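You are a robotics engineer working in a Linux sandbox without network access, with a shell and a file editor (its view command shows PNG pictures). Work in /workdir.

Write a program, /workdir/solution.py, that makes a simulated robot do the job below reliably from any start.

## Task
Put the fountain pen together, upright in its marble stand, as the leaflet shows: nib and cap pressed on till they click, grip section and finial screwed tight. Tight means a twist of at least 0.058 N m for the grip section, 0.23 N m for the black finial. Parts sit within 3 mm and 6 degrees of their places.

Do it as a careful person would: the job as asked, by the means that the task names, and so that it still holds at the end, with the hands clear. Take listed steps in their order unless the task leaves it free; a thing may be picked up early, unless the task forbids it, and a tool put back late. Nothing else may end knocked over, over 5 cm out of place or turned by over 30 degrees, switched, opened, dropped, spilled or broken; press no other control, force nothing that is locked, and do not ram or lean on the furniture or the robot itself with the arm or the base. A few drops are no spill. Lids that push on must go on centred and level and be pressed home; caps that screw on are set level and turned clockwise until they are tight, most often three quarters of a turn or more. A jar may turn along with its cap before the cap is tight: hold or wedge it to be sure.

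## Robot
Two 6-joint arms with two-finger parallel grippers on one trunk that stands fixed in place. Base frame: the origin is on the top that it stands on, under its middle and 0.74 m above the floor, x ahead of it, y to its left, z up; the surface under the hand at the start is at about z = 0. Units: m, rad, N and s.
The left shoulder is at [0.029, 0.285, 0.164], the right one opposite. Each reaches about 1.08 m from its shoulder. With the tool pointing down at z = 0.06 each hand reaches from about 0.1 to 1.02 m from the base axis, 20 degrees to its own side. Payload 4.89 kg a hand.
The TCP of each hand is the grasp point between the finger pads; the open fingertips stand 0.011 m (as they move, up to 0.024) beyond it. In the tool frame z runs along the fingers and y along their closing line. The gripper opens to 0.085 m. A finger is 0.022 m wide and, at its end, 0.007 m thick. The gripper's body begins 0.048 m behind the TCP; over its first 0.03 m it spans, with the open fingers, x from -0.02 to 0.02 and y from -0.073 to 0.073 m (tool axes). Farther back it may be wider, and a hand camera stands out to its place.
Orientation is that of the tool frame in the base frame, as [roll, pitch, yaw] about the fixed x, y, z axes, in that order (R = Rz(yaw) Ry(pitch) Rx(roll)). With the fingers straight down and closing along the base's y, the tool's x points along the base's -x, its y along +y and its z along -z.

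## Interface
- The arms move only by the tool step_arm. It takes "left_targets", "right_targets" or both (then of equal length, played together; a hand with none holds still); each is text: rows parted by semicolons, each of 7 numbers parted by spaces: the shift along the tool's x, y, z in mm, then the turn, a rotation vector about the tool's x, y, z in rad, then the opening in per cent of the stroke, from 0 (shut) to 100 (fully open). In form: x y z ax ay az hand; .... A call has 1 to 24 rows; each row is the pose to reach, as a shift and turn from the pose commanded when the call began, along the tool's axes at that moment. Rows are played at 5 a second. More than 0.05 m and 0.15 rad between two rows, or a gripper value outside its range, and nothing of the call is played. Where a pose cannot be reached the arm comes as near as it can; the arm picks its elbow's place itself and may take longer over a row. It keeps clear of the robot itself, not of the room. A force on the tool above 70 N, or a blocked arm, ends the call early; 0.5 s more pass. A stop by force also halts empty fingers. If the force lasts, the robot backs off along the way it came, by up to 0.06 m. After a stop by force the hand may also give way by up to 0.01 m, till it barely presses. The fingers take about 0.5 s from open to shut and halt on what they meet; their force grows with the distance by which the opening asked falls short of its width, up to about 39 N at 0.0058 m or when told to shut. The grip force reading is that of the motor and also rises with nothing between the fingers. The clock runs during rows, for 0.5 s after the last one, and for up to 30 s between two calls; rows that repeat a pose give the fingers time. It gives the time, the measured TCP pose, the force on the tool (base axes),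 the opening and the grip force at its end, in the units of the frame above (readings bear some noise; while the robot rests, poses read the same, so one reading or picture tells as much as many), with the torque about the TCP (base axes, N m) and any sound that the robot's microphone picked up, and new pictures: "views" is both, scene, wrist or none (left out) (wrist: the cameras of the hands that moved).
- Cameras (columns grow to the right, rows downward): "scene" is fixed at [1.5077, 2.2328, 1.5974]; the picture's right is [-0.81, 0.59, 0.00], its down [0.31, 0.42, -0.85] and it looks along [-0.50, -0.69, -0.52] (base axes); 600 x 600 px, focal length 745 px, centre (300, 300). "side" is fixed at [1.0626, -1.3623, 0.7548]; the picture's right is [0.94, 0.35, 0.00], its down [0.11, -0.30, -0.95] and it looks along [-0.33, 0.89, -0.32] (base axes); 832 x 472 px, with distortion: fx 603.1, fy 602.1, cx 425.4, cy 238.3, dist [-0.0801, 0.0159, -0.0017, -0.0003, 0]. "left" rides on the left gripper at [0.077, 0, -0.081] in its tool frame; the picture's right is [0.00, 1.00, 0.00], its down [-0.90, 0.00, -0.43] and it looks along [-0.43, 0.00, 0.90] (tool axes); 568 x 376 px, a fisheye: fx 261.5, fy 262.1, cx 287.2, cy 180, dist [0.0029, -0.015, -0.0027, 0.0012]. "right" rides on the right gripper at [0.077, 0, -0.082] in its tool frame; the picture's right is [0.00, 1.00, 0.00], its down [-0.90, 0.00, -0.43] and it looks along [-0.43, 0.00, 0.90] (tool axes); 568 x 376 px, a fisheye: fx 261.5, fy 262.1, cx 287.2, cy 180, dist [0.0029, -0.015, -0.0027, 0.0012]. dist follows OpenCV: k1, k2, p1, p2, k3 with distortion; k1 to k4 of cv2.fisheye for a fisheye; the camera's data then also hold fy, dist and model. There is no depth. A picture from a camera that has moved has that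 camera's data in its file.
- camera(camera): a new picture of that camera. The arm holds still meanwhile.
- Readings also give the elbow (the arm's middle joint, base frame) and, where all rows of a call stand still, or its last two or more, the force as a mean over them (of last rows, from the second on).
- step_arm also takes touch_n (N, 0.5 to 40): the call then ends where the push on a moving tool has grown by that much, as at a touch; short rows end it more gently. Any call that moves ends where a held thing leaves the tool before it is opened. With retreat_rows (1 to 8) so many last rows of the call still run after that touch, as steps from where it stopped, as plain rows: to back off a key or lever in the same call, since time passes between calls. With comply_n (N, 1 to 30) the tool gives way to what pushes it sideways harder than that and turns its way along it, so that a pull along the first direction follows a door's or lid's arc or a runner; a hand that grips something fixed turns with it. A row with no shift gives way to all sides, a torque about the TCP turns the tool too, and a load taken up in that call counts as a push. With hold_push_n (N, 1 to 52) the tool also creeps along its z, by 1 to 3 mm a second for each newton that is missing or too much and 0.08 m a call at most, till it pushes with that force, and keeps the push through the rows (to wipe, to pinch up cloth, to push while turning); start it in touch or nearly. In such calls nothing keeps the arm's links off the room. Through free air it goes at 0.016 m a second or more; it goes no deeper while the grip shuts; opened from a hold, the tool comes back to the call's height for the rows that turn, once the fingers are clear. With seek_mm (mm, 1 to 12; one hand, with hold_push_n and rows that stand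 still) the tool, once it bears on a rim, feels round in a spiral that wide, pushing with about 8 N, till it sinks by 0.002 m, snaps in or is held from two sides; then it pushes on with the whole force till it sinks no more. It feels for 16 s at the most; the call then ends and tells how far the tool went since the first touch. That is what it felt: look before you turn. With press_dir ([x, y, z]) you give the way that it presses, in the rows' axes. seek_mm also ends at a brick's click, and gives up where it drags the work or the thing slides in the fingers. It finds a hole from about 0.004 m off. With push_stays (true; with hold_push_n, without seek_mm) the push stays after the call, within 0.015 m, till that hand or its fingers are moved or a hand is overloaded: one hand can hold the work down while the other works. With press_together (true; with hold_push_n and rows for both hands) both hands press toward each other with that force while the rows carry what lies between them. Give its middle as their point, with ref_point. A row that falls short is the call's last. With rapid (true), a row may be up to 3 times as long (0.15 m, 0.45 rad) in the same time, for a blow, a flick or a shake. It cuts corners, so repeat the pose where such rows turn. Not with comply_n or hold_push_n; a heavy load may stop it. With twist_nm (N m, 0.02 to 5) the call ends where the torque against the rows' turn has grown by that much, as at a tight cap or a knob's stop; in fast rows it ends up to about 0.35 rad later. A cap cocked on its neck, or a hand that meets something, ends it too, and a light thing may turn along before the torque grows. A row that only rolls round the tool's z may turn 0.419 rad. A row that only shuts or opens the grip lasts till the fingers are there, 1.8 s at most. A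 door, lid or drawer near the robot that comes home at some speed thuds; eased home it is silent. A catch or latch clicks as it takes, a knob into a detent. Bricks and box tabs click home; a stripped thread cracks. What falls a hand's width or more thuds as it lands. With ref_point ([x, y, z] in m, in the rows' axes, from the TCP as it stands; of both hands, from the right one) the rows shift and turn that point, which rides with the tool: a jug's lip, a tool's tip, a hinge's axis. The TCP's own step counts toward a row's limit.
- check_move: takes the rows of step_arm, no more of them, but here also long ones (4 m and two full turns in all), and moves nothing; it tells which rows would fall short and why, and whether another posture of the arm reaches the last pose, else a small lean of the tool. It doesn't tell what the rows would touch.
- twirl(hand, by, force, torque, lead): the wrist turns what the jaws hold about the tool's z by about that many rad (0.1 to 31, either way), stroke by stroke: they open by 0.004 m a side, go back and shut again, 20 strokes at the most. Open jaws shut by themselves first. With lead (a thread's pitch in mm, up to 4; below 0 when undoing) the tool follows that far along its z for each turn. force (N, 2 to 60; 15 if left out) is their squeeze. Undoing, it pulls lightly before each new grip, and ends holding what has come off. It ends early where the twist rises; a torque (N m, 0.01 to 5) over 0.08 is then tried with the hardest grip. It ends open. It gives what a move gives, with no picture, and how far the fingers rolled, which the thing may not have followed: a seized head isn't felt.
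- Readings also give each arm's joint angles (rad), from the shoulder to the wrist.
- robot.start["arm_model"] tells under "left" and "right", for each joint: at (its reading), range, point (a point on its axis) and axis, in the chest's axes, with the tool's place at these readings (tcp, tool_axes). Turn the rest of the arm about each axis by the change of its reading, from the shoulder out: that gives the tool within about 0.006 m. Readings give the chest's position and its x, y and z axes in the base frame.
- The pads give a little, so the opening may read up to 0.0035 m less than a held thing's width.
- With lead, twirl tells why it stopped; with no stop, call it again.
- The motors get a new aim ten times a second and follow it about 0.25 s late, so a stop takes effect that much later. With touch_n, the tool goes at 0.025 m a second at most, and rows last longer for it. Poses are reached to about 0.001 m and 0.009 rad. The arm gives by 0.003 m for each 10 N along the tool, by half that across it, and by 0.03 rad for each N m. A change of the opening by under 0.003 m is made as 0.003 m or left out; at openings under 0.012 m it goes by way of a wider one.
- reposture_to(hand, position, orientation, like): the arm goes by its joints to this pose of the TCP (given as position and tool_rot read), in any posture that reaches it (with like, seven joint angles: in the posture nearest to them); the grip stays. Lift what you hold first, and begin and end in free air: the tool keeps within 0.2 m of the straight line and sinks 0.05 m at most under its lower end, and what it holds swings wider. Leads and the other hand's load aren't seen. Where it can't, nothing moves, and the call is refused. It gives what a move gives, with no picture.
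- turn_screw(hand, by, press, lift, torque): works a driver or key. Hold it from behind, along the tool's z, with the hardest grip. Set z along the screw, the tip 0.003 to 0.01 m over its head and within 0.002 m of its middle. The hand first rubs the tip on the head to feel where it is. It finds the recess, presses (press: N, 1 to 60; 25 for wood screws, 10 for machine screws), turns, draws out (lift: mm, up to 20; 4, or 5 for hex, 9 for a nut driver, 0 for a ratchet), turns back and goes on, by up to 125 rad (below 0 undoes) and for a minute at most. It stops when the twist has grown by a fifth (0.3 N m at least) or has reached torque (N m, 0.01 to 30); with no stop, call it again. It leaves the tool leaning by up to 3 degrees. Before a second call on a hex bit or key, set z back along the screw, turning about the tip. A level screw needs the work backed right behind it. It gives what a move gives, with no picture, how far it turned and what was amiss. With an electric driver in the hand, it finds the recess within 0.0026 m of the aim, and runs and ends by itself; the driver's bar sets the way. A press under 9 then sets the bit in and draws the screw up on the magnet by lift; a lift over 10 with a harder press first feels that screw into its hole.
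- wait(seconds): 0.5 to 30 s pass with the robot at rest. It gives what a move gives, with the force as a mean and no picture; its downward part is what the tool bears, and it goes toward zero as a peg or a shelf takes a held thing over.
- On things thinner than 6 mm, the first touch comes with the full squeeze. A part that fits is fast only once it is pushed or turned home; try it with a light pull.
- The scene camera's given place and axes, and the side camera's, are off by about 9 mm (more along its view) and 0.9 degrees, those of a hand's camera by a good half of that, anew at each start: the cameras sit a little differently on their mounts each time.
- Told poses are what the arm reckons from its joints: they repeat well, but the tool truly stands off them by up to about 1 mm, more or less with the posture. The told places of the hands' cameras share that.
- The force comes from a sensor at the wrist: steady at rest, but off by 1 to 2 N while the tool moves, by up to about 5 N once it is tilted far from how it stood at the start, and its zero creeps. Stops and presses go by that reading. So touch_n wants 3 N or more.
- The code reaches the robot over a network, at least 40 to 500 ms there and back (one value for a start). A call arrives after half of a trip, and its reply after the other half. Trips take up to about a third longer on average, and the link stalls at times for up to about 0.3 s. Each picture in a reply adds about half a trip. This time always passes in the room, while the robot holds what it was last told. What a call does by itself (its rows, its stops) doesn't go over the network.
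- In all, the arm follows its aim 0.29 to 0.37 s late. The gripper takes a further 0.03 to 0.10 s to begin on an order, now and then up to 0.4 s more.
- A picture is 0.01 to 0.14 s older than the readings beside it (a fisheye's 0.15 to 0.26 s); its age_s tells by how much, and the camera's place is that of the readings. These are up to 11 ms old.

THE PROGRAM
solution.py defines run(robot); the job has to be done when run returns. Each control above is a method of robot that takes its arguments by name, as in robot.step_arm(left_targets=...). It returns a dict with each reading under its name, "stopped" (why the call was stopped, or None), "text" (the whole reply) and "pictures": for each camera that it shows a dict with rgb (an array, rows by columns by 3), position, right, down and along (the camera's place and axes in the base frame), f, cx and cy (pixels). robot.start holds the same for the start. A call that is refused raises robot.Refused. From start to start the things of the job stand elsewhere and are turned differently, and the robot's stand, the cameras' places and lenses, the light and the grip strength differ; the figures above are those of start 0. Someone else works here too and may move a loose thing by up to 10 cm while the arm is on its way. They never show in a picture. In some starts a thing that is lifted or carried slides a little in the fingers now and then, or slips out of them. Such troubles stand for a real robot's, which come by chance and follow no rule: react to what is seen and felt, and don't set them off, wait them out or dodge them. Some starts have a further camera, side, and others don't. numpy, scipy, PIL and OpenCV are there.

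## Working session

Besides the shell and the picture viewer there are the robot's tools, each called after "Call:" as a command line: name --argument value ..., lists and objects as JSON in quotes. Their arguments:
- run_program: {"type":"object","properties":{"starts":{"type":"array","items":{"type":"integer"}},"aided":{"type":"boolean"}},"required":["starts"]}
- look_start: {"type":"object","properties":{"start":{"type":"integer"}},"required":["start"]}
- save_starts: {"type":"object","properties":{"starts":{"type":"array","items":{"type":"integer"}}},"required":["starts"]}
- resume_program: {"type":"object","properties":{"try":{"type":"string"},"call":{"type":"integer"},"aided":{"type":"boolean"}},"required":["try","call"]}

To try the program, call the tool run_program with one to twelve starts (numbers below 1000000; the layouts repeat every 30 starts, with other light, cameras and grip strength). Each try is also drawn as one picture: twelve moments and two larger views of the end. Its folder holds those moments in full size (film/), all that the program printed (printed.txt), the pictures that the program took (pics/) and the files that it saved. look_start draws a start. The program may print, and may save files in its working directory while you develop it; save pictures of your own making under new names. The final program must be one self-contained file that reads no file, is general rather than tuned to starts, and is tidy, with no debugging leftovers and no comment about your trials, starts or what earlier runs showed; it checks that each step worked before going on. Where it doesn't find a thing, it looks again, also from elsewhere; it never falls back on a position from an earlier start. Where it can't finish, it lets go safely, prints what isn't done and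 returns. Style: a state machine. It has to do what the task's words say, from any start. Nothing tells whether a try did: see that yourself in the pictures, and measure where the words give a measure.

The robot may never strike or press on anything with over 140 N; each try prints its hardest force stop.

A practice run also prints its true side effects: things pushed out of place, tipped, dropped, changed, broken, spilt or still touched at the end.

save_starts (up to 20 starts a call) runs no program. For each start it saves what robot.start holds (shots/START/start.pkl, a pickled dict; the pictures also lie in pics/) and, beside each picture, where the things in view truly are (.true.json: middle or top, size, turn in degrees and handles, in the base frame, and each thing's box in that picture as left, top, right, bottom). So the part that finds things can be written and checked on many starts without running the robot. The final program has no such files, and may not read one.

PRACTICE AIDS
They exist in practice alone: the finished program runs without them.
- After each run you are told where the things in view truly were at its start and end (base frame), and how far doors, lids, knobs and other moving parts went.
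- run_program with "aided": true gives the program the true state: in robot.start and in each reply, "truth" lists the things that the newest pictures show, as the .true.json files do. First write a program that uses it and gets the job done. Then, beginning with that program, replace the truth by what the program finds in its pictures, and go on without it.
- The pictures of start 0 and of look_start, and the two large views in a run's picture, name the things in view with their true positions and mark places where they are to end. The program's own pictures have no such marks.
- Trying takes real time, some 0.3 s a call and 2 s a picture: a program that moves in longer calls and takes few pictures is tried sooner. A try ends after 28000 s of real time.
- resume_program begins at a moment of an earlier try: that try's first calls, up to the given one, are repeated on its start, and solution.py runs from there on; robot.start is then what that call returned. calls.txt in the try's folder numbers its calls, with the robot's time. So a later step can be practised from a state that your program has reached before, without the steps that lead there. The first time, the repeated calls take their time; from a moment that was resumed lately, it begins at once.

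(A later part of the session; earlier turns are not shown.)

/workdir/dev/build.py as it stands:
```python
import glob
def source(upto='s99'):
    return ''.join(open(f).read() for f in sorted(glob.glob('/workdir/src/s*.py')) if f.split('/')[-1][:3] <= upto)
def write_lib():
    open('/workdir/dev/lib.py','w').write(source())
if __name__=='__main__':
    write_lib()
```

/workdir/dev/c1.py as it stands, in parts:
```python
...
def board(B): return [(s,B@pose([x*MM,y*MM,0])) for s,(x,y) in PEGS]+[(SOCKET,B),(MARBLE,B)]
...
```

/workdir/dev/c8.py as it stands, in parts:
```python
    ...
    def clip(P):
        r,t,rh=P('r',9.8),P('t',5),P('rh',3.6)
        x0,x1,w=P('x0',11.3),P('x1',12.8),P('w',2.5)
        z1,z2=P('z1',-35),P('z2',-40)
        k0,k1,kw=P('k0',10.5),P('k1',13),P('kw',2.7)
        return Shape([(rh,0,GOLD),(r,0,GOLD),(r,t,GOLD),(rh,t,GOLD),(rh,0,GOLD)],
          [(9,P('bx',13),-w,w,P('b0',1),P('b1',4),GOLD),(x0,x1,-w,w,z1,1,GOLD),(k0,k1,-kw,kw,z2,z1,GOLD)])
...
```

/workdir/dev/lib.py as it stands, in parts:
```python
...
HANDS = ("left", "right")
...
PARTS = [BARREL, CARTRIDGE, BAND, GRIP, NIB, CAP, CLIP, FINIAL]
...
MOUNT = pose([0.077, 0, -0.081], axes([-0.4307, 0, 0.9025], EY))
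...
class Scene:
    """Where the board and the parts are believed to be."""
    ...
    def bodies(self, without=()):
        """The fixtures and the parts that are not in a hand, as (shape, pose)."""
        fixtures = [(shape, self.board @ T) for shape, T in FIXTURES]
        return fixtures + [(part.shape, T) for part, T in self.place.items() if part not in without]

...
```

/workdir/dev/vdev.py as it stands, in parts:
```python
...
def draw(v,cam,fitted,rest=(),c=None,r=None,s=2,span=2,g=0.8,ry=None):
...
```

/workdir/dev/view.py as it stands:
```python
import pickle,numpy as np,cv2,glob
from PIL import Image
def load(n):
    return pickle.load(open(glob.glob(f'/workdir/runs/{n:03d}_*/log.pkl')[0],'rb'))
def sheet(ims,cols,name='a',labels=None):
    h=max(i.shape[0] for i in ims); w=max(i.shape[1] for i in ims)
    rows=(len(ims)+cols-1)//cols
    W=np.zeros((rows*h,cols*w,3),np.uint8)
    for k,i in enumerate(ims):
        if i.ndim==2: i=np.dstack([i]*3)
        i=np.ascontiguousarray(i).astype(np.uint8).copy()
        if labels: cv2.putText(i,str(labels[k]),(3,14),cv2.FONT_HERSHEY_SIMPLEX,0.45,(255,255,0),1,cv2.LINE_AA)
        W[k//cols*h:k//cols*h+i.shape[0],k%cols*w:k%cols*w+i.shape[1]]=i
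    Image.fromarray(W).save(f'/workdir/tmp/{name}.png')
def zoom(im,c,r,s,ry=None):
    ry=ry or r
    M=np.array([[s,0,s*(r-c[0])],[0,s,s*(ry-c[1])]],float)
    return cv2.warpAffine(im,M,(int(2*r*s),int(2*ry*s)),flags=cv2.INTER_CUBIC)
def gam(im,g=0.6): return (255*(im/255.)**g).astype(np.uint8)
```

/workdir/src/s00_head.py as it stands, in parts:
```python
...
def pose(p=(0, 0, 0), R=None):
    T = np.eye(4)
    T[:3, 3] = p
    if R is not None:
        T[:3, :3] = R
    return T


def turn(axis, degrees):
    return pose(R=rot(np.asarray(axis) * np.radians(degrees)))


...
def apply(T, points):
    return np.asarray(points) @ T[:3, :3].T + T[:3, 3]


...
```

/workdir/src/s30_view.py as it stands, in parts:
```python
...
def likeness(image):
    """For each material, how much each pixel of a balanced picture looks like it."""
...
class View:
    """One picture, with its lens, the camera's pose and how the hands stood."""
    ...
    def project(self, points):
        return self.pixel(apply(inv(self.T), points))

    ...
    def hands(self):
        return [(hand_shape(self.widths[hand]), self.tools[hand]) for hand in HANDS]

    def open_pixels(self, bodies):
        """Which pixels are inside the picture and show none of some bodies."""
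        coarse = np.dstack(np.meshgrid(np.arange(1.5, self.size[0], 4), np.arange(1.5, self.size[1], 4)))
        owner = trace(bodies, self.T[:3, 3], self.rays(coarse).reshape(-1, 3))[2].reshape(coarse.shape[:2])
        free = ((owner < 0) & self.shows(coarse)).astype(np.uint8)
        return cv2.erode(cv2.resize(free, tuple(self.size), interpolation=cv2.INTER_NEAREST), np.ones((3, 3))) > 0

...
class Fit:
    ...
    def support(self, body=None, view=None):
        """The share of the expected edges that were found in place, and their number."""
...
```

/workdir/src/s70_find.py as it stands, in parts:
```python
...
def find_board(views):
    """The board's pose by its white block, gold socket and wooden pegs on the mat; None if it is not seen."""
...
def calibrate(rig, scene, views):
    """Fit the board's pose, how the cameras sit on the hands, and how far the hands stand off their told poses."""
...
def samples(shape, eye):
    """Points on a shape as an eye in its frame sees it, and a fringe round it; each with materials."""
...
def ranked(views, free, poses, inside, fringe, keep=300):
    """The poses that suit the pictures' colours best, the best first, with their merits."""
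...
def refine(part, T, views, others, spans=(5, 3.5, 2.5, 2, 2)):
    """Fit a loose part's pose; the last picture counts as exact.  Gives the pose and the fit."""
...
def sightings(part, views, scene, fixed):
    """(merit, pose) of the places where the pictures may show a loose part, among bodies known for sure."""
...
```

Call:
run_program --starts '[4,13,19,21,25,8]' --aided true

```text
start 4: the program ran to its end; ended at 50 s after 22 calls; force stops 0; side effects: none; picture: runs/009_start4/film.png
truly, at the start (base frame, m): pen barrel middle [0.595, -0.07, 0.053], turned 90.0 degrees; ink cartridge middle [0.595, -0.15, 0.05], turned 90.0 degrees; gold band middle [0.495, -0.07, 0.024], turned 90.0 degrees; pocket clip middle [0.681, -0.101, 0.008], turned 96.0 degrees; grip section middle [0.588, 0.115, 0.016], turned 3.0 degrees; gold nib middle [0.655, -0.064, 0.014], turned 47.0 degrees; teal pen cap middle [0.668, 0.219, 0.019], turned -71.0 degrees; black finial middle [0.574, 0.148, 0.018], turned 124.0 degrees; marble pen stand middle [0.505, 0.05, 0.035], turned 90.0 degrees; fountain pen board middle [0.515, 0.05, 0.03], turned 90.0 degrees; fountain pen leaflet middle [0.239, 0.05, 0.133], turned 90.0 degrees
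truly, at the end (base frame, m): pen barrel middle [0.595, -0.07, 0.053], turned 90.0 degrees; ink cartridge middle [0.595, -0.15, 0.05], turned 90.0 degrees; gold band middle [0.495, -0.07, 0.024], turned 90.0 degrees; pocket clip middle [0.681, -0.101, 0.008], turned 96.0 degrees; grip section middle [0.588, 0.115, 0.016], turned 3.0 degrees; gold nib middle [0.655, -0.064, 0.014], turned 47.0 degrees; teal pen cap middle [0.668, 0.219, 0.019], turned -71.0 degrees; black finial middle [0.574, 0.148, 0.018], turned 124.0 degrees; marble pen stand middle [0.505, 0.05, 0.035], turned 90.0 degrees; fountain pen board middle [0.515, 0.05, 0.03], turned 90.0 degrees; fountain pen leaflet middle [0.239, 0.05, 0.133], turned 90.0 degrees; squishy toy middle [0.35, 0.791, 0.186]; brass washer middle [0.61, -0.08, -0.228], turned 90.0 degrees; coin dish middle [0.2, 0.81, 0.167], turned -180.0 degrees; stamp carousel board middle [0.5, 0.05, -0.239], turned 90.0 degrees
0.77 [0.5051 0.0497 0.009 ] -0.0009654708712272423 [ 0.1887 -0.5052 -1.0242  2.0482 -0.2364  0.8201 -8.8995 -3.3481 -3.0645 -0.2128  0.4676 -1.6006  0.7403  2.604   2.2257 -6.9048  7.7893  2.9998] 1.938196843

start 13: the program ran to its end; ended at 47 s after 22 calls; force stops 0; side effects: none; picture: runs/009_start13/film.png
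truly, at the start (base frame, m): pen barrel middle [0.595, -0.02, 0.053], turned 90.0 degrees; ink cartridge middle [0.595, -0.1, 0.05], turned 90.0 degrees; gold band middle [0.495, -0.02, 0.024], turned 90.0 degrees; pocket clip middle [0.469, 0.304, 0.018], turned 21.0 degrees; grip section middle [0.604, 0.051, 0.016], turned 53.0 degrees; gold nib middle [0.685, 0.331, 0.014], turned -36.0 degrees; teal pen cap middle [0.454, 0.175, 0.019], turned 6.0 degrees; black finial middle [0.613, 0.214, 0.02], turned -78.0 degrees; marble pen stand middle [0.505, 0.1, 0.035], turned 90.0 degrees; fountain pen board middle [0.515, 0.1, 0.03], turned 90.0 degrees
truly, at the end (base frame, m): pen barrel middle [0.595, -0.02, 0.053], turned 90.0 degrees; ink cartridge middle [0.595, -0.1, 0.05], turned 90.0 degrees; gold band middle [0.495, -0.02, 0.024], turned 90.0 degrees; pocket clip middle [0.469, 0.304, 0.018], turned 21.0 degrees; grip section middle [0.604, 0.051, 0.016], turned 53.0 degrees; gold nib middle [0.685, 0.331, 0.014], turned -36.0 degrees; teal pen cap middle [0.454, 0.175, 0.019], turned 6.0 degrees; black finial middle [0.613, 0.214, 0.02], turned -78.0 degrees; marble pen stand middle [0.505, 0.1, 0.035], turned 90.0 degrees; fountain pen board middle [0.515, 0.1, 0.03], turned 90.0 degrees; fountain pen leaflet middle [0.239, 0.1, 0.133], turned 90.0 degrees; squishy toy middle [0.35, 0.84, 0.186]
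0.80 [0.5051 0.0995 0.009 ] 0.00012887143834970573 [ -0.0607  -0.1893  -1.2277   1.8882   3.525   -2.2529   2.9618  -4.3731   7.6764   0.1258   0.1559  -1.6295  -2.9257   0.2088 -13.2873   1.7251   2.2412   0.4909] 1.799110822

start 19: the program ran to its end; ended at 43 s after 21 calls; force stops 0; side effects: none; picture: runs/009_start19/film.png
truly, at the start (base frame, m): pen barrel middle [0.545, -0.22, 0.053], turned 90.0 degrees; ink cartridge middle [0.545, -0.3, 0.05], turned 90.0 degrees; gold band middle [0.445, -0.22, 0.024], turned 90.0 degrees; pocket clip middle [0.383, -0.217, 0.018], turned -3.0 degrees; grip section middle [0.638, -0.281, 0.016], turned 86.0 degrees; gold nib middle [0.48, 0.193, 0.014], turned 82.0 degrees; teal pen cap middle [0.539, -0.091, 0.019], turned -68.0 degrees; black finial middle [0.373, 0.122, 0.018], turned 140.0 degrees; marble pen stand middle [0.455, -0.1, 0.035], turned 90.0 degrees; fountain pen board middle [0.465, -0.1, 0.03], turned 90.0 degrees; fountain pen leaflet middle [0.189, -0.1, 0.133], turned 90.0 degrees
truly, at the end (base frame, m): pen barrel middle [0.545, -0.22, 0.053], turned 90.0 degrees; ink cartridge middle [0.545, -0.3, 0.05], turned 90.0 degrees; gold band middle [0.445, -0.22, 0.024], turned 90.0 degrees; pocket clip middle [0.383, -0.217, 0.018], turned -3.0 degrees; grip section middle [0.638, -0.281, 0.016], turned 86.0 degrees; gold nib middle [0.48, 0.193, 0.014], turned 82.0 degrees; teal pen cap middle [0.539, -0.091, 0.019], turned -68.0 degrees; black finial middle [0.373, 0.122, 0.018], turned 140.0 degrees; marble pen stand middle [0.455, -0.1, 0.035], turned 90.0 degrees; fountain pen board middle [0.465, -0.1, 0.03], turned 90.0 degrees; squishy toy middle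 [0.3, 0.641, 0.186]; fountain pen leaflet middle [0.189, -0.1, 0.133], turned 90.0 degrees; coin dish middle [0.15, 0.66, 0.167], turned -180.0 degrees; stamp carousel board middle [0.45, -0.1, -0.239], turned 90.0 degrees
0.77 [ 0.455  -0.0997  0.009 ] 0.0015220584757627612 [-0.1387  0.0889 -0.9284  4.2356 -0.4467 -0.3186 -2.4874  1.4553  1.4269 -0.0194 -0.1405 -2.0949 -3.7173  1.8573  3.4726  2.032   1.5566  7.9889] 1.87706881

start 21: the program ran to its end; ended at 48 s after 22 calls; force stops 0; side effects: none; picture: runs/009_start21/film.png
truly, at the start (base frame, m): pen barrel middle [0.545, -0.12, 0.053], turned 90.0 degrees; ink cartridge middle [0.545, -0.2, 0.05], turned 90.0 degrees; gold band middle [0.445, -0.12, 0.024], turned 90.0 degrees; pocket clip middle [0.391, 0.003, 0.018], turned 102.0 degrees; grip section middle [0.544, 0.062, 0.016], turned 87.0 degrees; gold nib middle [0.449, 0.259, 0.014], turned 47.0 degrees; teal pen cap middle [0.36, 0.142, 0.019], turned 13.0 degrees; black finial middle [0.624, 0.021, 0.018], turned 90.0 degrees; marble pen stand middle [0.455, 0.0, 0.035], turned 90.0 degrees; fountain pen board middle [0.465, 0.0, 0.03], turned 90.0 degrees
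truly, at the end (base frame, m): pen barrel middle [0.545, -0.12, 0.053], turned 90.0 degrees; ink cartridge middle [0.545, -0.2, 0.05], turned 90.0 degrees; gold band middle [0.445, -0.12, 0.024], turned 90.0 degrees; pocket clip middle [0.391, 0.003, 0.018], turned 102.0 degrees; grip section middle [0.544, 0.062, 0.016], turned 87.0 degrees; gold nib middle [0.449, 0.259, 0.014], turned 47.0 degrees; teal pen cap middle [0.36, 0.142, 0.019], turned 13.0 degrees; black finial middle [0.624, 0.021, 0.018], turned 90.0 degrees; marble pen stand middle [0.455, 0.0, 0.035], turned 90.0 degrees; fountain pen board middle [0.465, 0.0, 0.03], turned 90.0 degrees; squishy toy middle [0.3, 0.74, 0.186]; fountain pen leaflet middle [0.189, 0.0, 0.133], turned 90.0 degrees; coin dish middle [0.15, 0.76, 0.167], turned 180.0 degrees; stamp carousel board middle [0.45, 0.0, -0.239], turned 90.0 degrees
0.77 [ 0.4549 -0.0004  0.009 ] 0.0005458906840766177 [  0.3173  -0.2186  -0.7832   3.6309  -3.1426   2.8326  -4.7069  -6.4286  -1.1197  -0.2464   0.1819  -1.8149  -1.2851   0.293   -7.2729   0.9506   0.8924 -10.9637] 1.8950068769999997

start 25: the program ran to its end; ended at 44 s after 21 calls; force stops 0; side effects: none; picture: runs/009_start25/film.png
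truly, at the start (base frame, m): pen barrel middle [0.545, -0.07, 0.053], turned 90.0 degrees; ink cartridge middle [0.545, -0.15, 0.05], turned 90.0 degrees; gold band middle [0.445, -0.07, 0.024], turned 90.0 degrees; pocket clip middle [0.634, -0.019, 0.008], turned -76.0 degrees; grip section middle [0.611, 0.037, 0.016], turned 87.0 degrees; gold nib middle [0.422, 0.326, 0.014], turned 9.0 degrees; teal pen cap middle [0.372, 0.214, 0.019], turned 76.0 degrees; black finial middle [0.37, -0.012, 0.018], turned 72.0 degrees; marble pen stand middle [0.455, 0.05, 0.035], turned 90.0 degrees; fountain pen board middle [0.465, 0.05, 0.03], turned 90.0 degrees; fountain pen leaflet middle [0.189, 0.05, 0.133], turned 90.0 degrees
truly, at the end (base frame, m): pen barrel middle [0.545, -0.07, 0.053], turned 90.0 degrees; ink cartridge middle [0.545, -0.15, 0.05], turned 90.0 degrees; gold band middle [0.445, -0.07, 0.024], turned 90.0 degrees; pocket clip middle [0.634, -0.019, 0.008], turned -76.0 degrees; grip section middle [0.611, 0.037, 0.016], turned 87.0 degrees; gold nib middle [0.422, 0.326, 0.014], turned 9.0 degrees; teal pen cap middle [0.372, 0.214, 0.019], turned 76.0 degrees; black finial middle [0.37, -0.012, 0.018], turned 72.0 degrees; marble pen stand middle [0.455, 0.05, 0.035], turned 90.0 degrees; fountain pen board middle [0.465, 0.05, 0.03], turned 90.0 degrees; fountain pen leaflet middle [0.189, 0.05, 0.133], turned 90.0 degrees; green peg stamp middle [0.55, 0.19, -0.211], turned 90.0 degrees; purple peg stamp middle [0.55, 0.265, -0.211], turned 90.0 degrees; brass washer middle [0.56, -0.14, -0.228], turned 90.0 degrees; brass washer middle [0.56, -0.08, -0.228], turned 90.0 degrees; brass knob middle [0.56, -0.2, -0.223], turned 90.0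 degrees
0.78 [0.4552 0.0497 0.009 ] -0.000489349890187421 [-0.0996 -0.197  -0.8974  2.087  -0.2621  1.7498 -1.7239  5.3595 -8.7616  0.0722  0.1576 -1.5232  2.0401  6.1898  0.3636  2.3417  5.8735  1.6468] 1.862863397

start 8: the program ran to its end; ended at 52 s after 22 calls; force stops 0; side effects: none; picture: runs/009_start8/film.png
truly, at the start (base frame, m): pen barrel middle [0.595, -0.02, 0.053], turned 90.0 degrees; ink cartridge middle [0.595, -0.1, 0.05], turned 90.0 degrees; gold band middle [0.495, -0.02, 0.024], turned 90.0 degrees; pocket clip middle [0.628, -0.069, 0.018], turned 10.0 degrees; grip section middle [0.589, 0.036, 0.016], turned 48.0 degrees; gold nib middle [0.568, 0.124, 0.014], turned -19.0 degrees; teal pen cap middle [0.65, 0.252, 0.019], turned 37.0 degrees; black finial middle [0.463, 0.333, 0.018], turned -105.0 degrees; marble pen stand middle [0.505, 0.1, 0.035], turned 90.0 degrees; fountain pen board middle [0.515, 0.1, 0.03], turned 90.0 degrees; fountain pen leaflet middle [0.239, 0.1, 0.133], turned 90.0 degrees
truly, at the end (base frame, m): pen barrel middle [0.595, -0.02, 0.053], turned 90.0 degrees; ink cartridge middle [0.595, -0.1, 0.05], turned 90.0 degrees; gold band middle [0.495, -0.02, 0.024], turned 90.0 degrees; pocket clip middle [0.628, -0.069, 0.018], turned 10.0 degrees; grip section middle [0.589, 0.036, 0.016], turned 48.0 degrees; gold nib middle [0.568, 0.124, 0.014], turned -19.0 degrees; teal pen cap middle [0.65, 0.252, 0.019], turned 37.0 degrees; black finial middle [0.463, 0.333, 0.018], turned -105.0 degrees; marble pen stand middle [0.505, 0.1, 0.035], turned 90.0 degrees; fountain pen board middle [0.515, 0.1, 0.03], turned 90.0 degrees; fountain pen leaflet middle [0.239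, 0.1, 0.133], turned 90.0 degrees; squishy toy middle [0.35, 0.84, 0.186]; brass washer middle [0.61, -0.03, -0.228], turned 90.0 degrees; stamp carousel board middle [0.5, 0.1, -0.239], turned 90.0 degrees
0.81 [0.5055 0.0998 0.009 ] -0.0004619403356429826 [ 0.0212 -0.1411 -0.7519  2.4612  2.0993 -9.6172 -4.7795  8.3451  1.1118 -0.0539  0.1914 -0.9215  2.8156 -1.1919 -6.0364  2.867   4.6055  1.5533] 1.8317637770000001
```

```bash
cd /workdir/dev && cat > off.py <<'EOF'
from vdev import *
import json,glob,time,re
NAMES={'barrel':'pen barrel','ink cartridge':'ink cartridge','gold band':'gold band','grip section':'grip section','gold nib':'gold nib','cap':'teal pen cap','pocket clip':'pocket clip','black finial':'black finial'}
def truth(s):
    d={}
    for f in glob.glob(f'/workdir/shots/{s%30}/pics/*.true.json'):
        for t in json.load(open(f))['things']: d[t['name']]=t
    return d
def unpack(d):
    v=View.__new__(View); v.__dict__.update(d); v.tools=dict(v.tools); v.rgb=v.rgb.astype(np.float32); v.image=(v.rgb/v.grey).astype(np.float32); v.maps=likeness(v.image); return v
class FakeRig:
    def __init__(s): s.offset={h:np.zeros(3) for h in HANDS}; s.mount={h:MOUNT for h in HANDS}
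def survey(path):
    V=[unpack(d) for d in pickle.load(open(path+'/views.pkl','rb'))][:10]
    scene=Scene(); scene.board=find_board(V[:2]); rig=FakeRig(); calibrate(rig,scene,V)
    for p in PARTS:
        if p.holder is not None: scene.place[p]=scene.board@p.holder
    return V,scene,rig
EOF
cat > t1.py <<'EOF'
from off import *
for path in sorted(glob.glob('/workdir/runs/00[89]_*')):
    s=int(path.split('start')[-1]); V,scene,rig=survey(path); t=truth(s); print('start',s)
    for p in PARTS[3:]:
        t0=time.time(); S=sightings(p,V[2:],scene,scene.bodies()); tr=t[NAMES[p.name]]
        print('  %-13s %.1fs'%(p.name,time.time()-t0),' | '.join('%.2f d%.0f az%+.0f el%.0f'%(m,np.linalg.norm(apply(T,p.shape.middle)-tr['centre'])*1e3,(np.degrees(np.arctan2(T[1,2],T[0,2]))-tr['yaw']-90+180)%360-180,np.degrees(np.arcsin(T[2,2]))) for m,T in S[:5]))
EOF
python t1.py
```

```text
start 0
  grip section  1.6s 0.92 d0 az-4 el-1 | 0.74 d0 az+176 el1 | 0.28 d115 az+10 el-0 | 0.27 d113 az-155 el-1 | 0.23 d111 az+43 el-2
  gold nib      2.2s 0.72 d0 az+1 el-1 | 0.55 d1 az+3 el-0 | 0.31 d12 az-179 el-0 | 0.30 d187 az+50 el-1 | 0.12 d199 az-143 el-0
  cap           1.2s 0.73 d2 az+1 el1 | 0.64 d12 az-179 el-0 | 0.63 d12 az-180 el0 | 0.51 d7 az+0 el-0 | 0.47 d9 az+0 el-0
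  pocket clip   1.8s 0.53 d1 az+179 el-1 | 0.28 d16 az-1 el0 | 0.15 d21 az-96 el-85 | 0.14 d26 az+105 el-79 | 0.11 d22 az+168 el-89
  black finial  1.5s 0.90 d0 az-180 el87 | 0.60 d0 az-23 el5 | 0.56 d0 az+38 el2 | 0.55 d0 az-59 el4 | 0.53 d0 az+50 el1
start 20
  grip section  1.5s 0.73 d1 az-2 el0 | 0.72 d1 az-3 el-1 | 0.67 d1 az+177 el-2 | 0.21 d190 az+31 el2 | 0.18 d180 az-41 el-1
  gold nib      2.3s 0.67 d1 az+1 el1 | 0.56 d1 az+2 el-0 | 0.52 d1 az+3 el0 | 0.37 d2 az-1 el-1 | 0.36 d410 az+167 el4
  cap           1.2s 0.71 d2 az+180 el1 | 0.71 d2 az+180 el1 | 0.66 d13 az+0 el-0 | 0.65 d12 az-0 el-0 | 0.40 d2 az-0 el-1
  pocket clip   1.7s 0.23 d528 az+140 el-86 | 0.22 d539 az-116 el4 | 0.17 d19 az+24 el-88 | 0.15 d28 az-1 el-88 | 0.15 d28 az+95 el4
  black finial  1.5s 0.93 d1 az-69 el90 | 0.55 d1 az+13 el1 | 0.52 d1 az-23 el1 | 0.51 d2 az+58 el0 | 0.47 d3 az-59 el0
start 13
  grip section  1.7s 0.90 d1 az-176 el-1 | 0.77 d1 az+5 el2 | 0.34 d164 az+33 el-1 | 0.30 d162 az-132 el1 | 0.29 d166 az-167 el1
  gold nib      2.6s 0.25 d139 az+120 el-3 | 0.25 d146 az+110 el-0 | 0.25 d144 az+144 el0 | 0.24 d140 az+80 el2 | 0.22 d145 az+113 el-1
  cap           1.3s 0.78 d1 az-179 el0 | 0.65 d12 az+1 el0 | 0.65 d11 az+1 el-0 | 0.48 d13 az-179 el-0 | 0.46 d3 az+1 el-1
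  pocket clip   1.7s 0.66 d1 az+180 el-1 | 0.22 d22 az+112 el-86 | 0.21 d15 az-1 el0 | 0.19 d19 az-173 el-87 | 0.16 d20 az+81 el-87
  black finial  1.6s 0.87 d1 az-46 el83 | 0.67 d1 az-17 el1 | 0.64 d1 az+39 el-1 | 0.56 d4 az+167 el1 | 0.55 d1 az-69 el2
start 19
  grip section  1.5s 0.90 d1 az-4 el-0 | 0.39 d11 az-4 el0 | 0.27 d475 az+142 el0 | 0.26 d498 az+165 el-1 | 0.24 d476 az-49 el-1
  gold nib      2.4s 0.29 d7 az-5 el-2 | 0.24 d498 az+160 el-1 | 0.22 d497 az-157 el1 | 0.22 d502 az+23 el1 | 0.16 d9 az-165 el1
  cap           1.3s 0.76 d1 az-180 el-0 | 0.65 d11 az+0 el0 | 0.49 d18 az+0 el0 | 0.49 d8 az-180 el-0 | 0.49 d10 az-180 el-0
  pocket clip   1.6s 0.72 d1 az+179 el-1 | 0.68 d1 az+180 el-1 | 0.28 d147 az+13 el-86 | 0.22 d19 az-152 el-85 | 0.19 d22 az+154 el-89
  black finial  1.4s 0.97 d1 az-70 el90 | 0.70 d1 az-76 el1 | 0.69 d1 az-105 el1 | 0.60 d1 az-34 el2 | 0.47 d3 az+144 el1
start 21
  grip section  1.6s 0.90 d0 az-3 el-1 | 0.74 d0 az+177 el1 | 0.22 d88 az-131 el-1 | 0.21 d88 az+50 el0 | 0.21 d83 az+159 el-2
  gold nib      2.2s 0.83 d1 az-179 el-1 | 0.58 d0 az-179 el2 | 0.38 d12 az-2 el1 | 0.32 d7 az-7 el-0 | 0.15 d219 az-153 el1
  cap           1.1s 0.81 d2 az-179 el1 | 0.70 d12 az+1 el-1 | 0.70 d11 az+1 el-0 | 0.53 d4 az+0 el1 | 0.39 d11 az+1 el1
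  pocket clip   1.2s 0.52 d1 az+179 el-1 | 0.37 d8 az-1 el-0 | 0.23 d16 az-2 el-1 | 0.23 d17 az+178 el0 | 0.08 d15 az+2 el-0
  black finial  1.5s 0.88 d1 az-50 el89 | 0.59 d1 az+161 el1 | 0.51 d4 az-16 el3 | 0.50 d1 az-138 el-1 | 0.49 d4 az-40 el0
start 25
  grip section  1.3s 0.40 d239 az+145 el90 | 0.39 d241 az-13 el-80 | 0.13 d239 az-6 el-1 | 0.11 d249 az+163 el0 | 0.09 d238 az-160 el-0
  gold nib      2.0s 0.75 d1 az+1 el-1 | 0.53 d1 az+4 el0 | 0.41 d0 az+1 el-0 | 0.28 d12 az-178 el-1 | 0.19 d347 az-102 el-1
  cap           1.2s 0.73 d2 az-179 el1 | 0.72 d2 az-179 el1 | 0.63 d11 az+0 el-1 | 0.62 d11 az+0 el-0 | 0.45 d8 az-179 el0
  pocket clip   1.6s 0.47 d19 az+9 el6 | 0.34 d13 az+8 el3 | 0.28 d28 az+85 el-88 | 0.20 d21 az+143 el-89 | 0.16 d21 az-56 el-89
  black finial  1.2s 0.61 d1 az-4 el1 | 0.47 d4 az-161 el-0 | 0.47 d4 az+169 el-0 | 0.39 d1 az+67 el1 | 0.37 d1 az-74 el2
start 4
  grip section  1.5s 0.86 d1 az-4 el-3 | 0.73 d1 az+176 el4 | 0.31 d4 az-24 el-4 | 0.21 d29 az-171 el-1 | 0.19 d31 az-26 el-1
  gold nib      2.1s 0.55 d1 az-179 el0 | 0.28 d11 az+3 el-0 | 0.25 d193 az-49 el-2 | 0.21 d196 az+121 el0 | 0.13 d194 az+147 el-1
  cap           1.2s 0.83 d2 az-180 el0 | 0.82 d2 az-180 el0 | 0.82 d2 az-180 el0 | 0.73 d12 az+0 el-0 | 0.73 d13 az+0 el-0
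  pocket clip   1.5s 0.27 d28 az-157 el-89 | 0.26 d27 az+41 el-88 | 0.25 d28 az-60 el-89 | 0.24 d28 az+119 el-87 | 0.23 d11 az-9 el1
  black finial  1.4s 0.91 d1 az+137 el88 | 0.60 d1 az+156 el0 | 0.57 d1 az-161 el2 | 0.56 d0 az-140 el2 | 0.54 d1 az+68 el-0
start 8
  grip section  1.4s 0.89 d1 az-176 el-1 | 0.76 d1 az+4 el2 | 0.23 d315 az-28 el1 | 0.23 d315 az+135 el-0 | 0.23 d316 az-173 el0
  gold nib      2.2s 0.87 d1 az-179 el-0 | 0.65 d1 az-180 el1 | 0.27 d96 az+79 el-0 | 0.27 d8 az-168 el0 | 0.23 d89 az-110 el-3
  cap           1.3s 0.82 d1 az-180 el-0 | 0.82 d1 az-179 el-0 | 0.51 d9 az-180 el0 | 0.36 d20 az-179 el0 | 0.27 d12 az-13 el-2
  pocket clip   1.6s 0.28 d40 az-8 el-1 | 0.18 d29 az-106 el-88 | 0.13 d21 az+39 el-88 | 0.12 d28 az+130 el-89 | 0.12 d27 az-121 el-87
  black finial  1.3s 0.97 d1 az-15 el89 | 0.66 d1 az+141 el-1 | 0.60 d1 az+178 el3 | 0.57 d1 az+101 el0 | 0.55 d4 az-64 el-1
```

```bash
cd /workdir/dev && cat > t2.py <<'EOF'
from off import *
ims=[]
for s,p in ((20,CLIP),(8,CLIP),(4,CLIP),(25,CLIP),(13,NIB),(19,NIB),(25,GRIP),(25,FINIAL)):
    path=glob.glob(f'/workdir/runs/00[89]_start{s}')[0]; V,scene,rig=survey(path); c=np.array(truth(s)[NAMES[p.name]]['centre'])
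    for v in V[2:]:
        free=v.open_pixels(v.hands()+[b for b in scene.bodies() if b[0] is not MARBLE])
        im=v.rgb.copy(); im[~free]=im[~free]*0.6+[90,0,0]
        ims.append(zoom(im.clip(0,255).astype(np.uint8),v.project(c),36,2.2,24))
sheet(ims,8)
EOF
python t2.py
```

```text
(no output)
```

View /workdir/tmp/a.png

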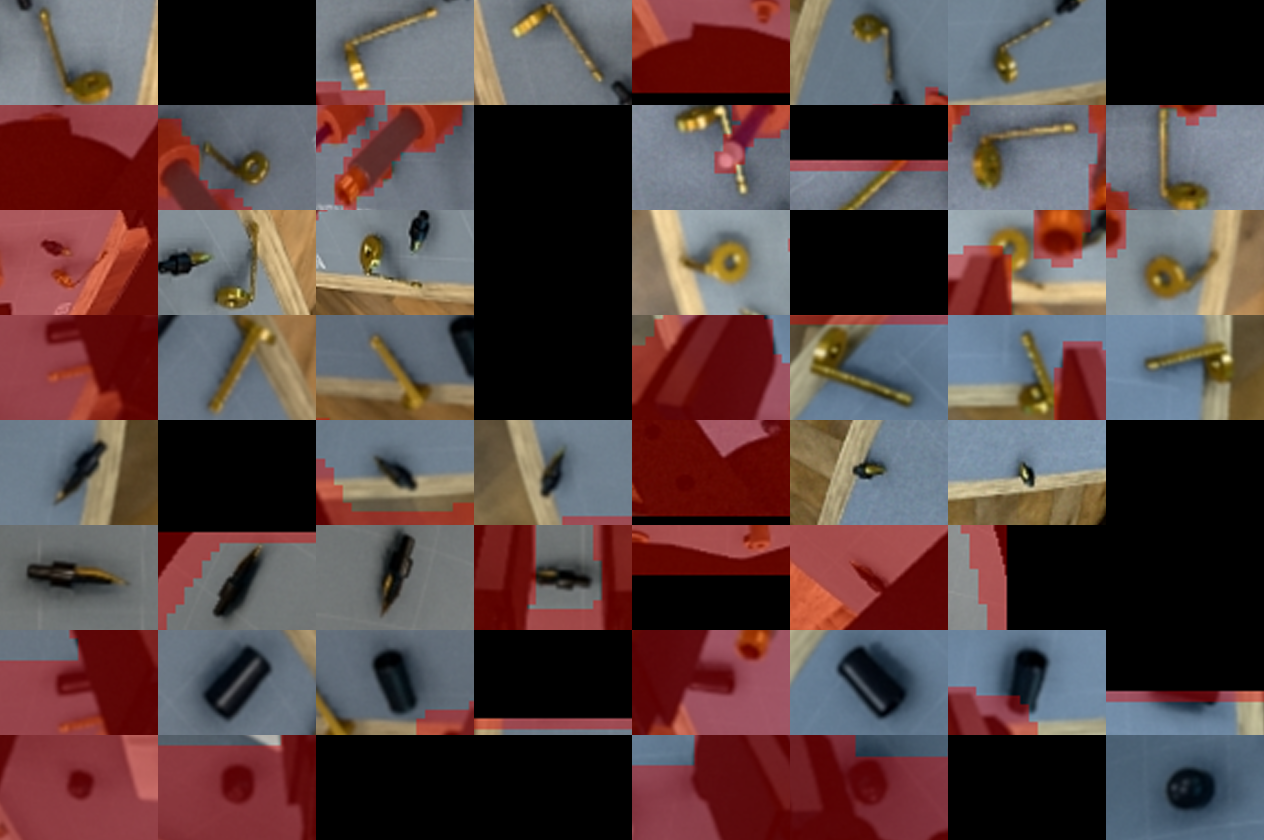

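```bash
cd /workdir && grep -h "pocket clip" truth.txt | awk '{$1="";$2="";print NR-1, $0}' | sed 's/\[0.02, 0.023, 0.045\]//' | cut -c1-70 | paste - - ; grep -h "finial" truth.txt | awk '{print $10}' | tr '\n' ' '; for n in "gold nib" "grip section" "pen cap"; do echo; grep -h "$n" truth.txt | sed 's/.*\] \([-0-9.]*\) \([0-9]*\) \[.*/\2/' | tr '\n' ' '; done
```

```text
0   [0.532, -0.096, 0.018]  49.0 91 [0.003, 0.033] {}	1   [0.424, -0.186, 0.018]  99.0 91 [0.003, 0.033] {}
2   [0.579, 0.088, 0.018]  168.0 91 [0.003, 0.033] {}	3   [0.495, 0.201, 0.018]  68.0 91 [0.003, 0.033] {}
4   [0.681, -0.101, 0.008]  96.0 54 [-0.017, 0.032] {}	5   [0.378, -0.048, 0.018]  -58.0 91 [0.003, 0.033] {}
6   [0.448, 0.184, 0.018]  -130.0 91 [0.003, 0.033] {}	7   [0.421, 0.276, 0.018]  -53.0 91 [0.003, 0.033] {}
8   [0.628, -0.069, 0.018]  10.0 91 [0.003, 0.033] {}	9   [0.531, -0.181, 0.018]  -58.0 91 [0.003, 0.033] {}
10   [0.471, -0.134, 0.018]  142.0 91 [0.003, 0.033] {}	11   [0.537, -0.118, 0.018]  -72.0 91 [0.003, 0.033] {}
12   [0.393, 0.234, 0.018]  57.0 91 [0.003, 0.033] {}	13   [0.469, 0.304, 0.018]  21.0 91 [0.003, 0.033] {}
14   [0.37, 0.251, 0.018]  113.0 91 [0.003, 0.033] {}	15   [0.406, 0.312, 0.018]  20.0 91 [0.003, 0.033] {}
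16   [0.566, 0.153, 0.018]  -165.0 91 [0.003, 0.033] {}	17   [0.448, 0.147, 0.018]  150.0 91 [0.003, 0.033] {}
18   [0.66, 0.21, 0.018]  123.0 91 [0.003, 0.033] {}	19   [0.383, -0.217, 0.018]  -3.0 91 [0.003, 0.033] {}
20   [0.601, 0.1, 0.018]  27.0 91 [0.003, 0.033] {}	21   [0.391, 0.003, 0.018]  102.0 91 [0.003, 0.033] {}
22   [0.378, -0.17, 0.018]  -68.0 91 [0.003, 0.033] {}	23   [0.592, -0.147, 0.018]  146.0 91 [0.003, 0.033] {}
24   [0.417, -0.174, 0.018]  65.0 91 [0.003, 0.033] {}	25   [0.634, -0.019, 0.008]  -76.0 82 [-0.01, 0.026] {}
26   [0.556, 0.005, 0.018]  -54.0 91 [0.003, 0.033] {}	27   [0.416, 0.026, 0.018]  169.0 91 [0.003, 0.033] {}
28   [0.556, 0.23, 0.018]  -121.0 91 [0.003, 0.033] {}	29   [0.451, 0.381, 0.018]  2.0 91 [0.003, 0.033] {}
0 0 0 0 0 0 0 0 0 0 0 0 0 16 0 0 0 0 0 0 0 0 0 0 0 0 17 0 0 0 
90 90 90 90 90 90 90 90 90 90 90 90 90 90 90 90 90 90 90 90 90 90 90 90 90 90 90 90 90 90 
91 91 91 91 91 91 91 91 91 91 91 91 91 91 91 91 91 91 91 91 91 91 91 91 91 91 91 91 91 91 
90 90 90 90 90 90 90 90 90 90 90 90 90 90 90 90 90 90 90 90 90 90 90 90 90 90 90 90 90 90 
```

```bash
cd /workdir/dev && cat > t3.py <<'EOF'
from off import *
ims=[]
for s in (4,25):
    path=glob.glob(f'/workdir/runs/00[89]_start{s}')[0]; V,scene,rig=survey(path); tr=truth(s)[NAMES[CLIP.name]]; c=np.array(tr['centre'])
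    res=[]
    for dip in (-60,-45,-30,-15,0,15,30,45,60):
        for roll in range(0,360,30):
            for az in (tr['yaw']+90,tr['yaw']-90):
                res.append(pose(c)@turn(EZ,az)@turn(EY,90-dip)@turn(EZ,roll)@pose(-CLIP.shape.middle))
    free=[v.open_pixels(v.hands()) for v in V[2:]]
    ins,fr=samples(CLIP.shape,np.array([0,1,0.]))
    P,m=ranked(V[2:],free,np.array(res),ins,fr)
    out=[refine(CLIP,T,V[2:],scene.bodies()+[(SHEET,scene.board)],(8,6,4,3,2,2)) for T in P[:12]]
    T,f=max(out,key=lambda o:o[1].support()[0]); print(s,f.support(),'\n',inv(scene.board)@T)
    ims+=[draw(v,v.T,[(CLIP.shape,T)],v.hands(),c=c,r=36,ry=30,s=4.5) for v in (V[3],V[4],V[8],V[9])]
sheet(ims,4)
EOF
python t3.py
```

```text
4 (np.float64(0.7068140709103216), np.float64(88.3517588637902)) 
 [[-0.4626  0.1911 -0.8657  0.1615]
 [-0.0426 -0.9802 -0.1936 -0.1551]
 [-0.8856 -0.0527  0.4615  0.0079]
 [ 0.      0.      0.      1.    ]]
25 (np.float64(0.8389787616141193), np.float64(231.55813820549693)) 
 [[-0.347   0.2005  0.9162  0.196 ]
 [ 0.5574 -0.7415  0.3734 -0.0631]
 [ 0.7543  0.6402  0.1456 -0.0012]
 [ 0.      0.      0.      1.    ]]
```

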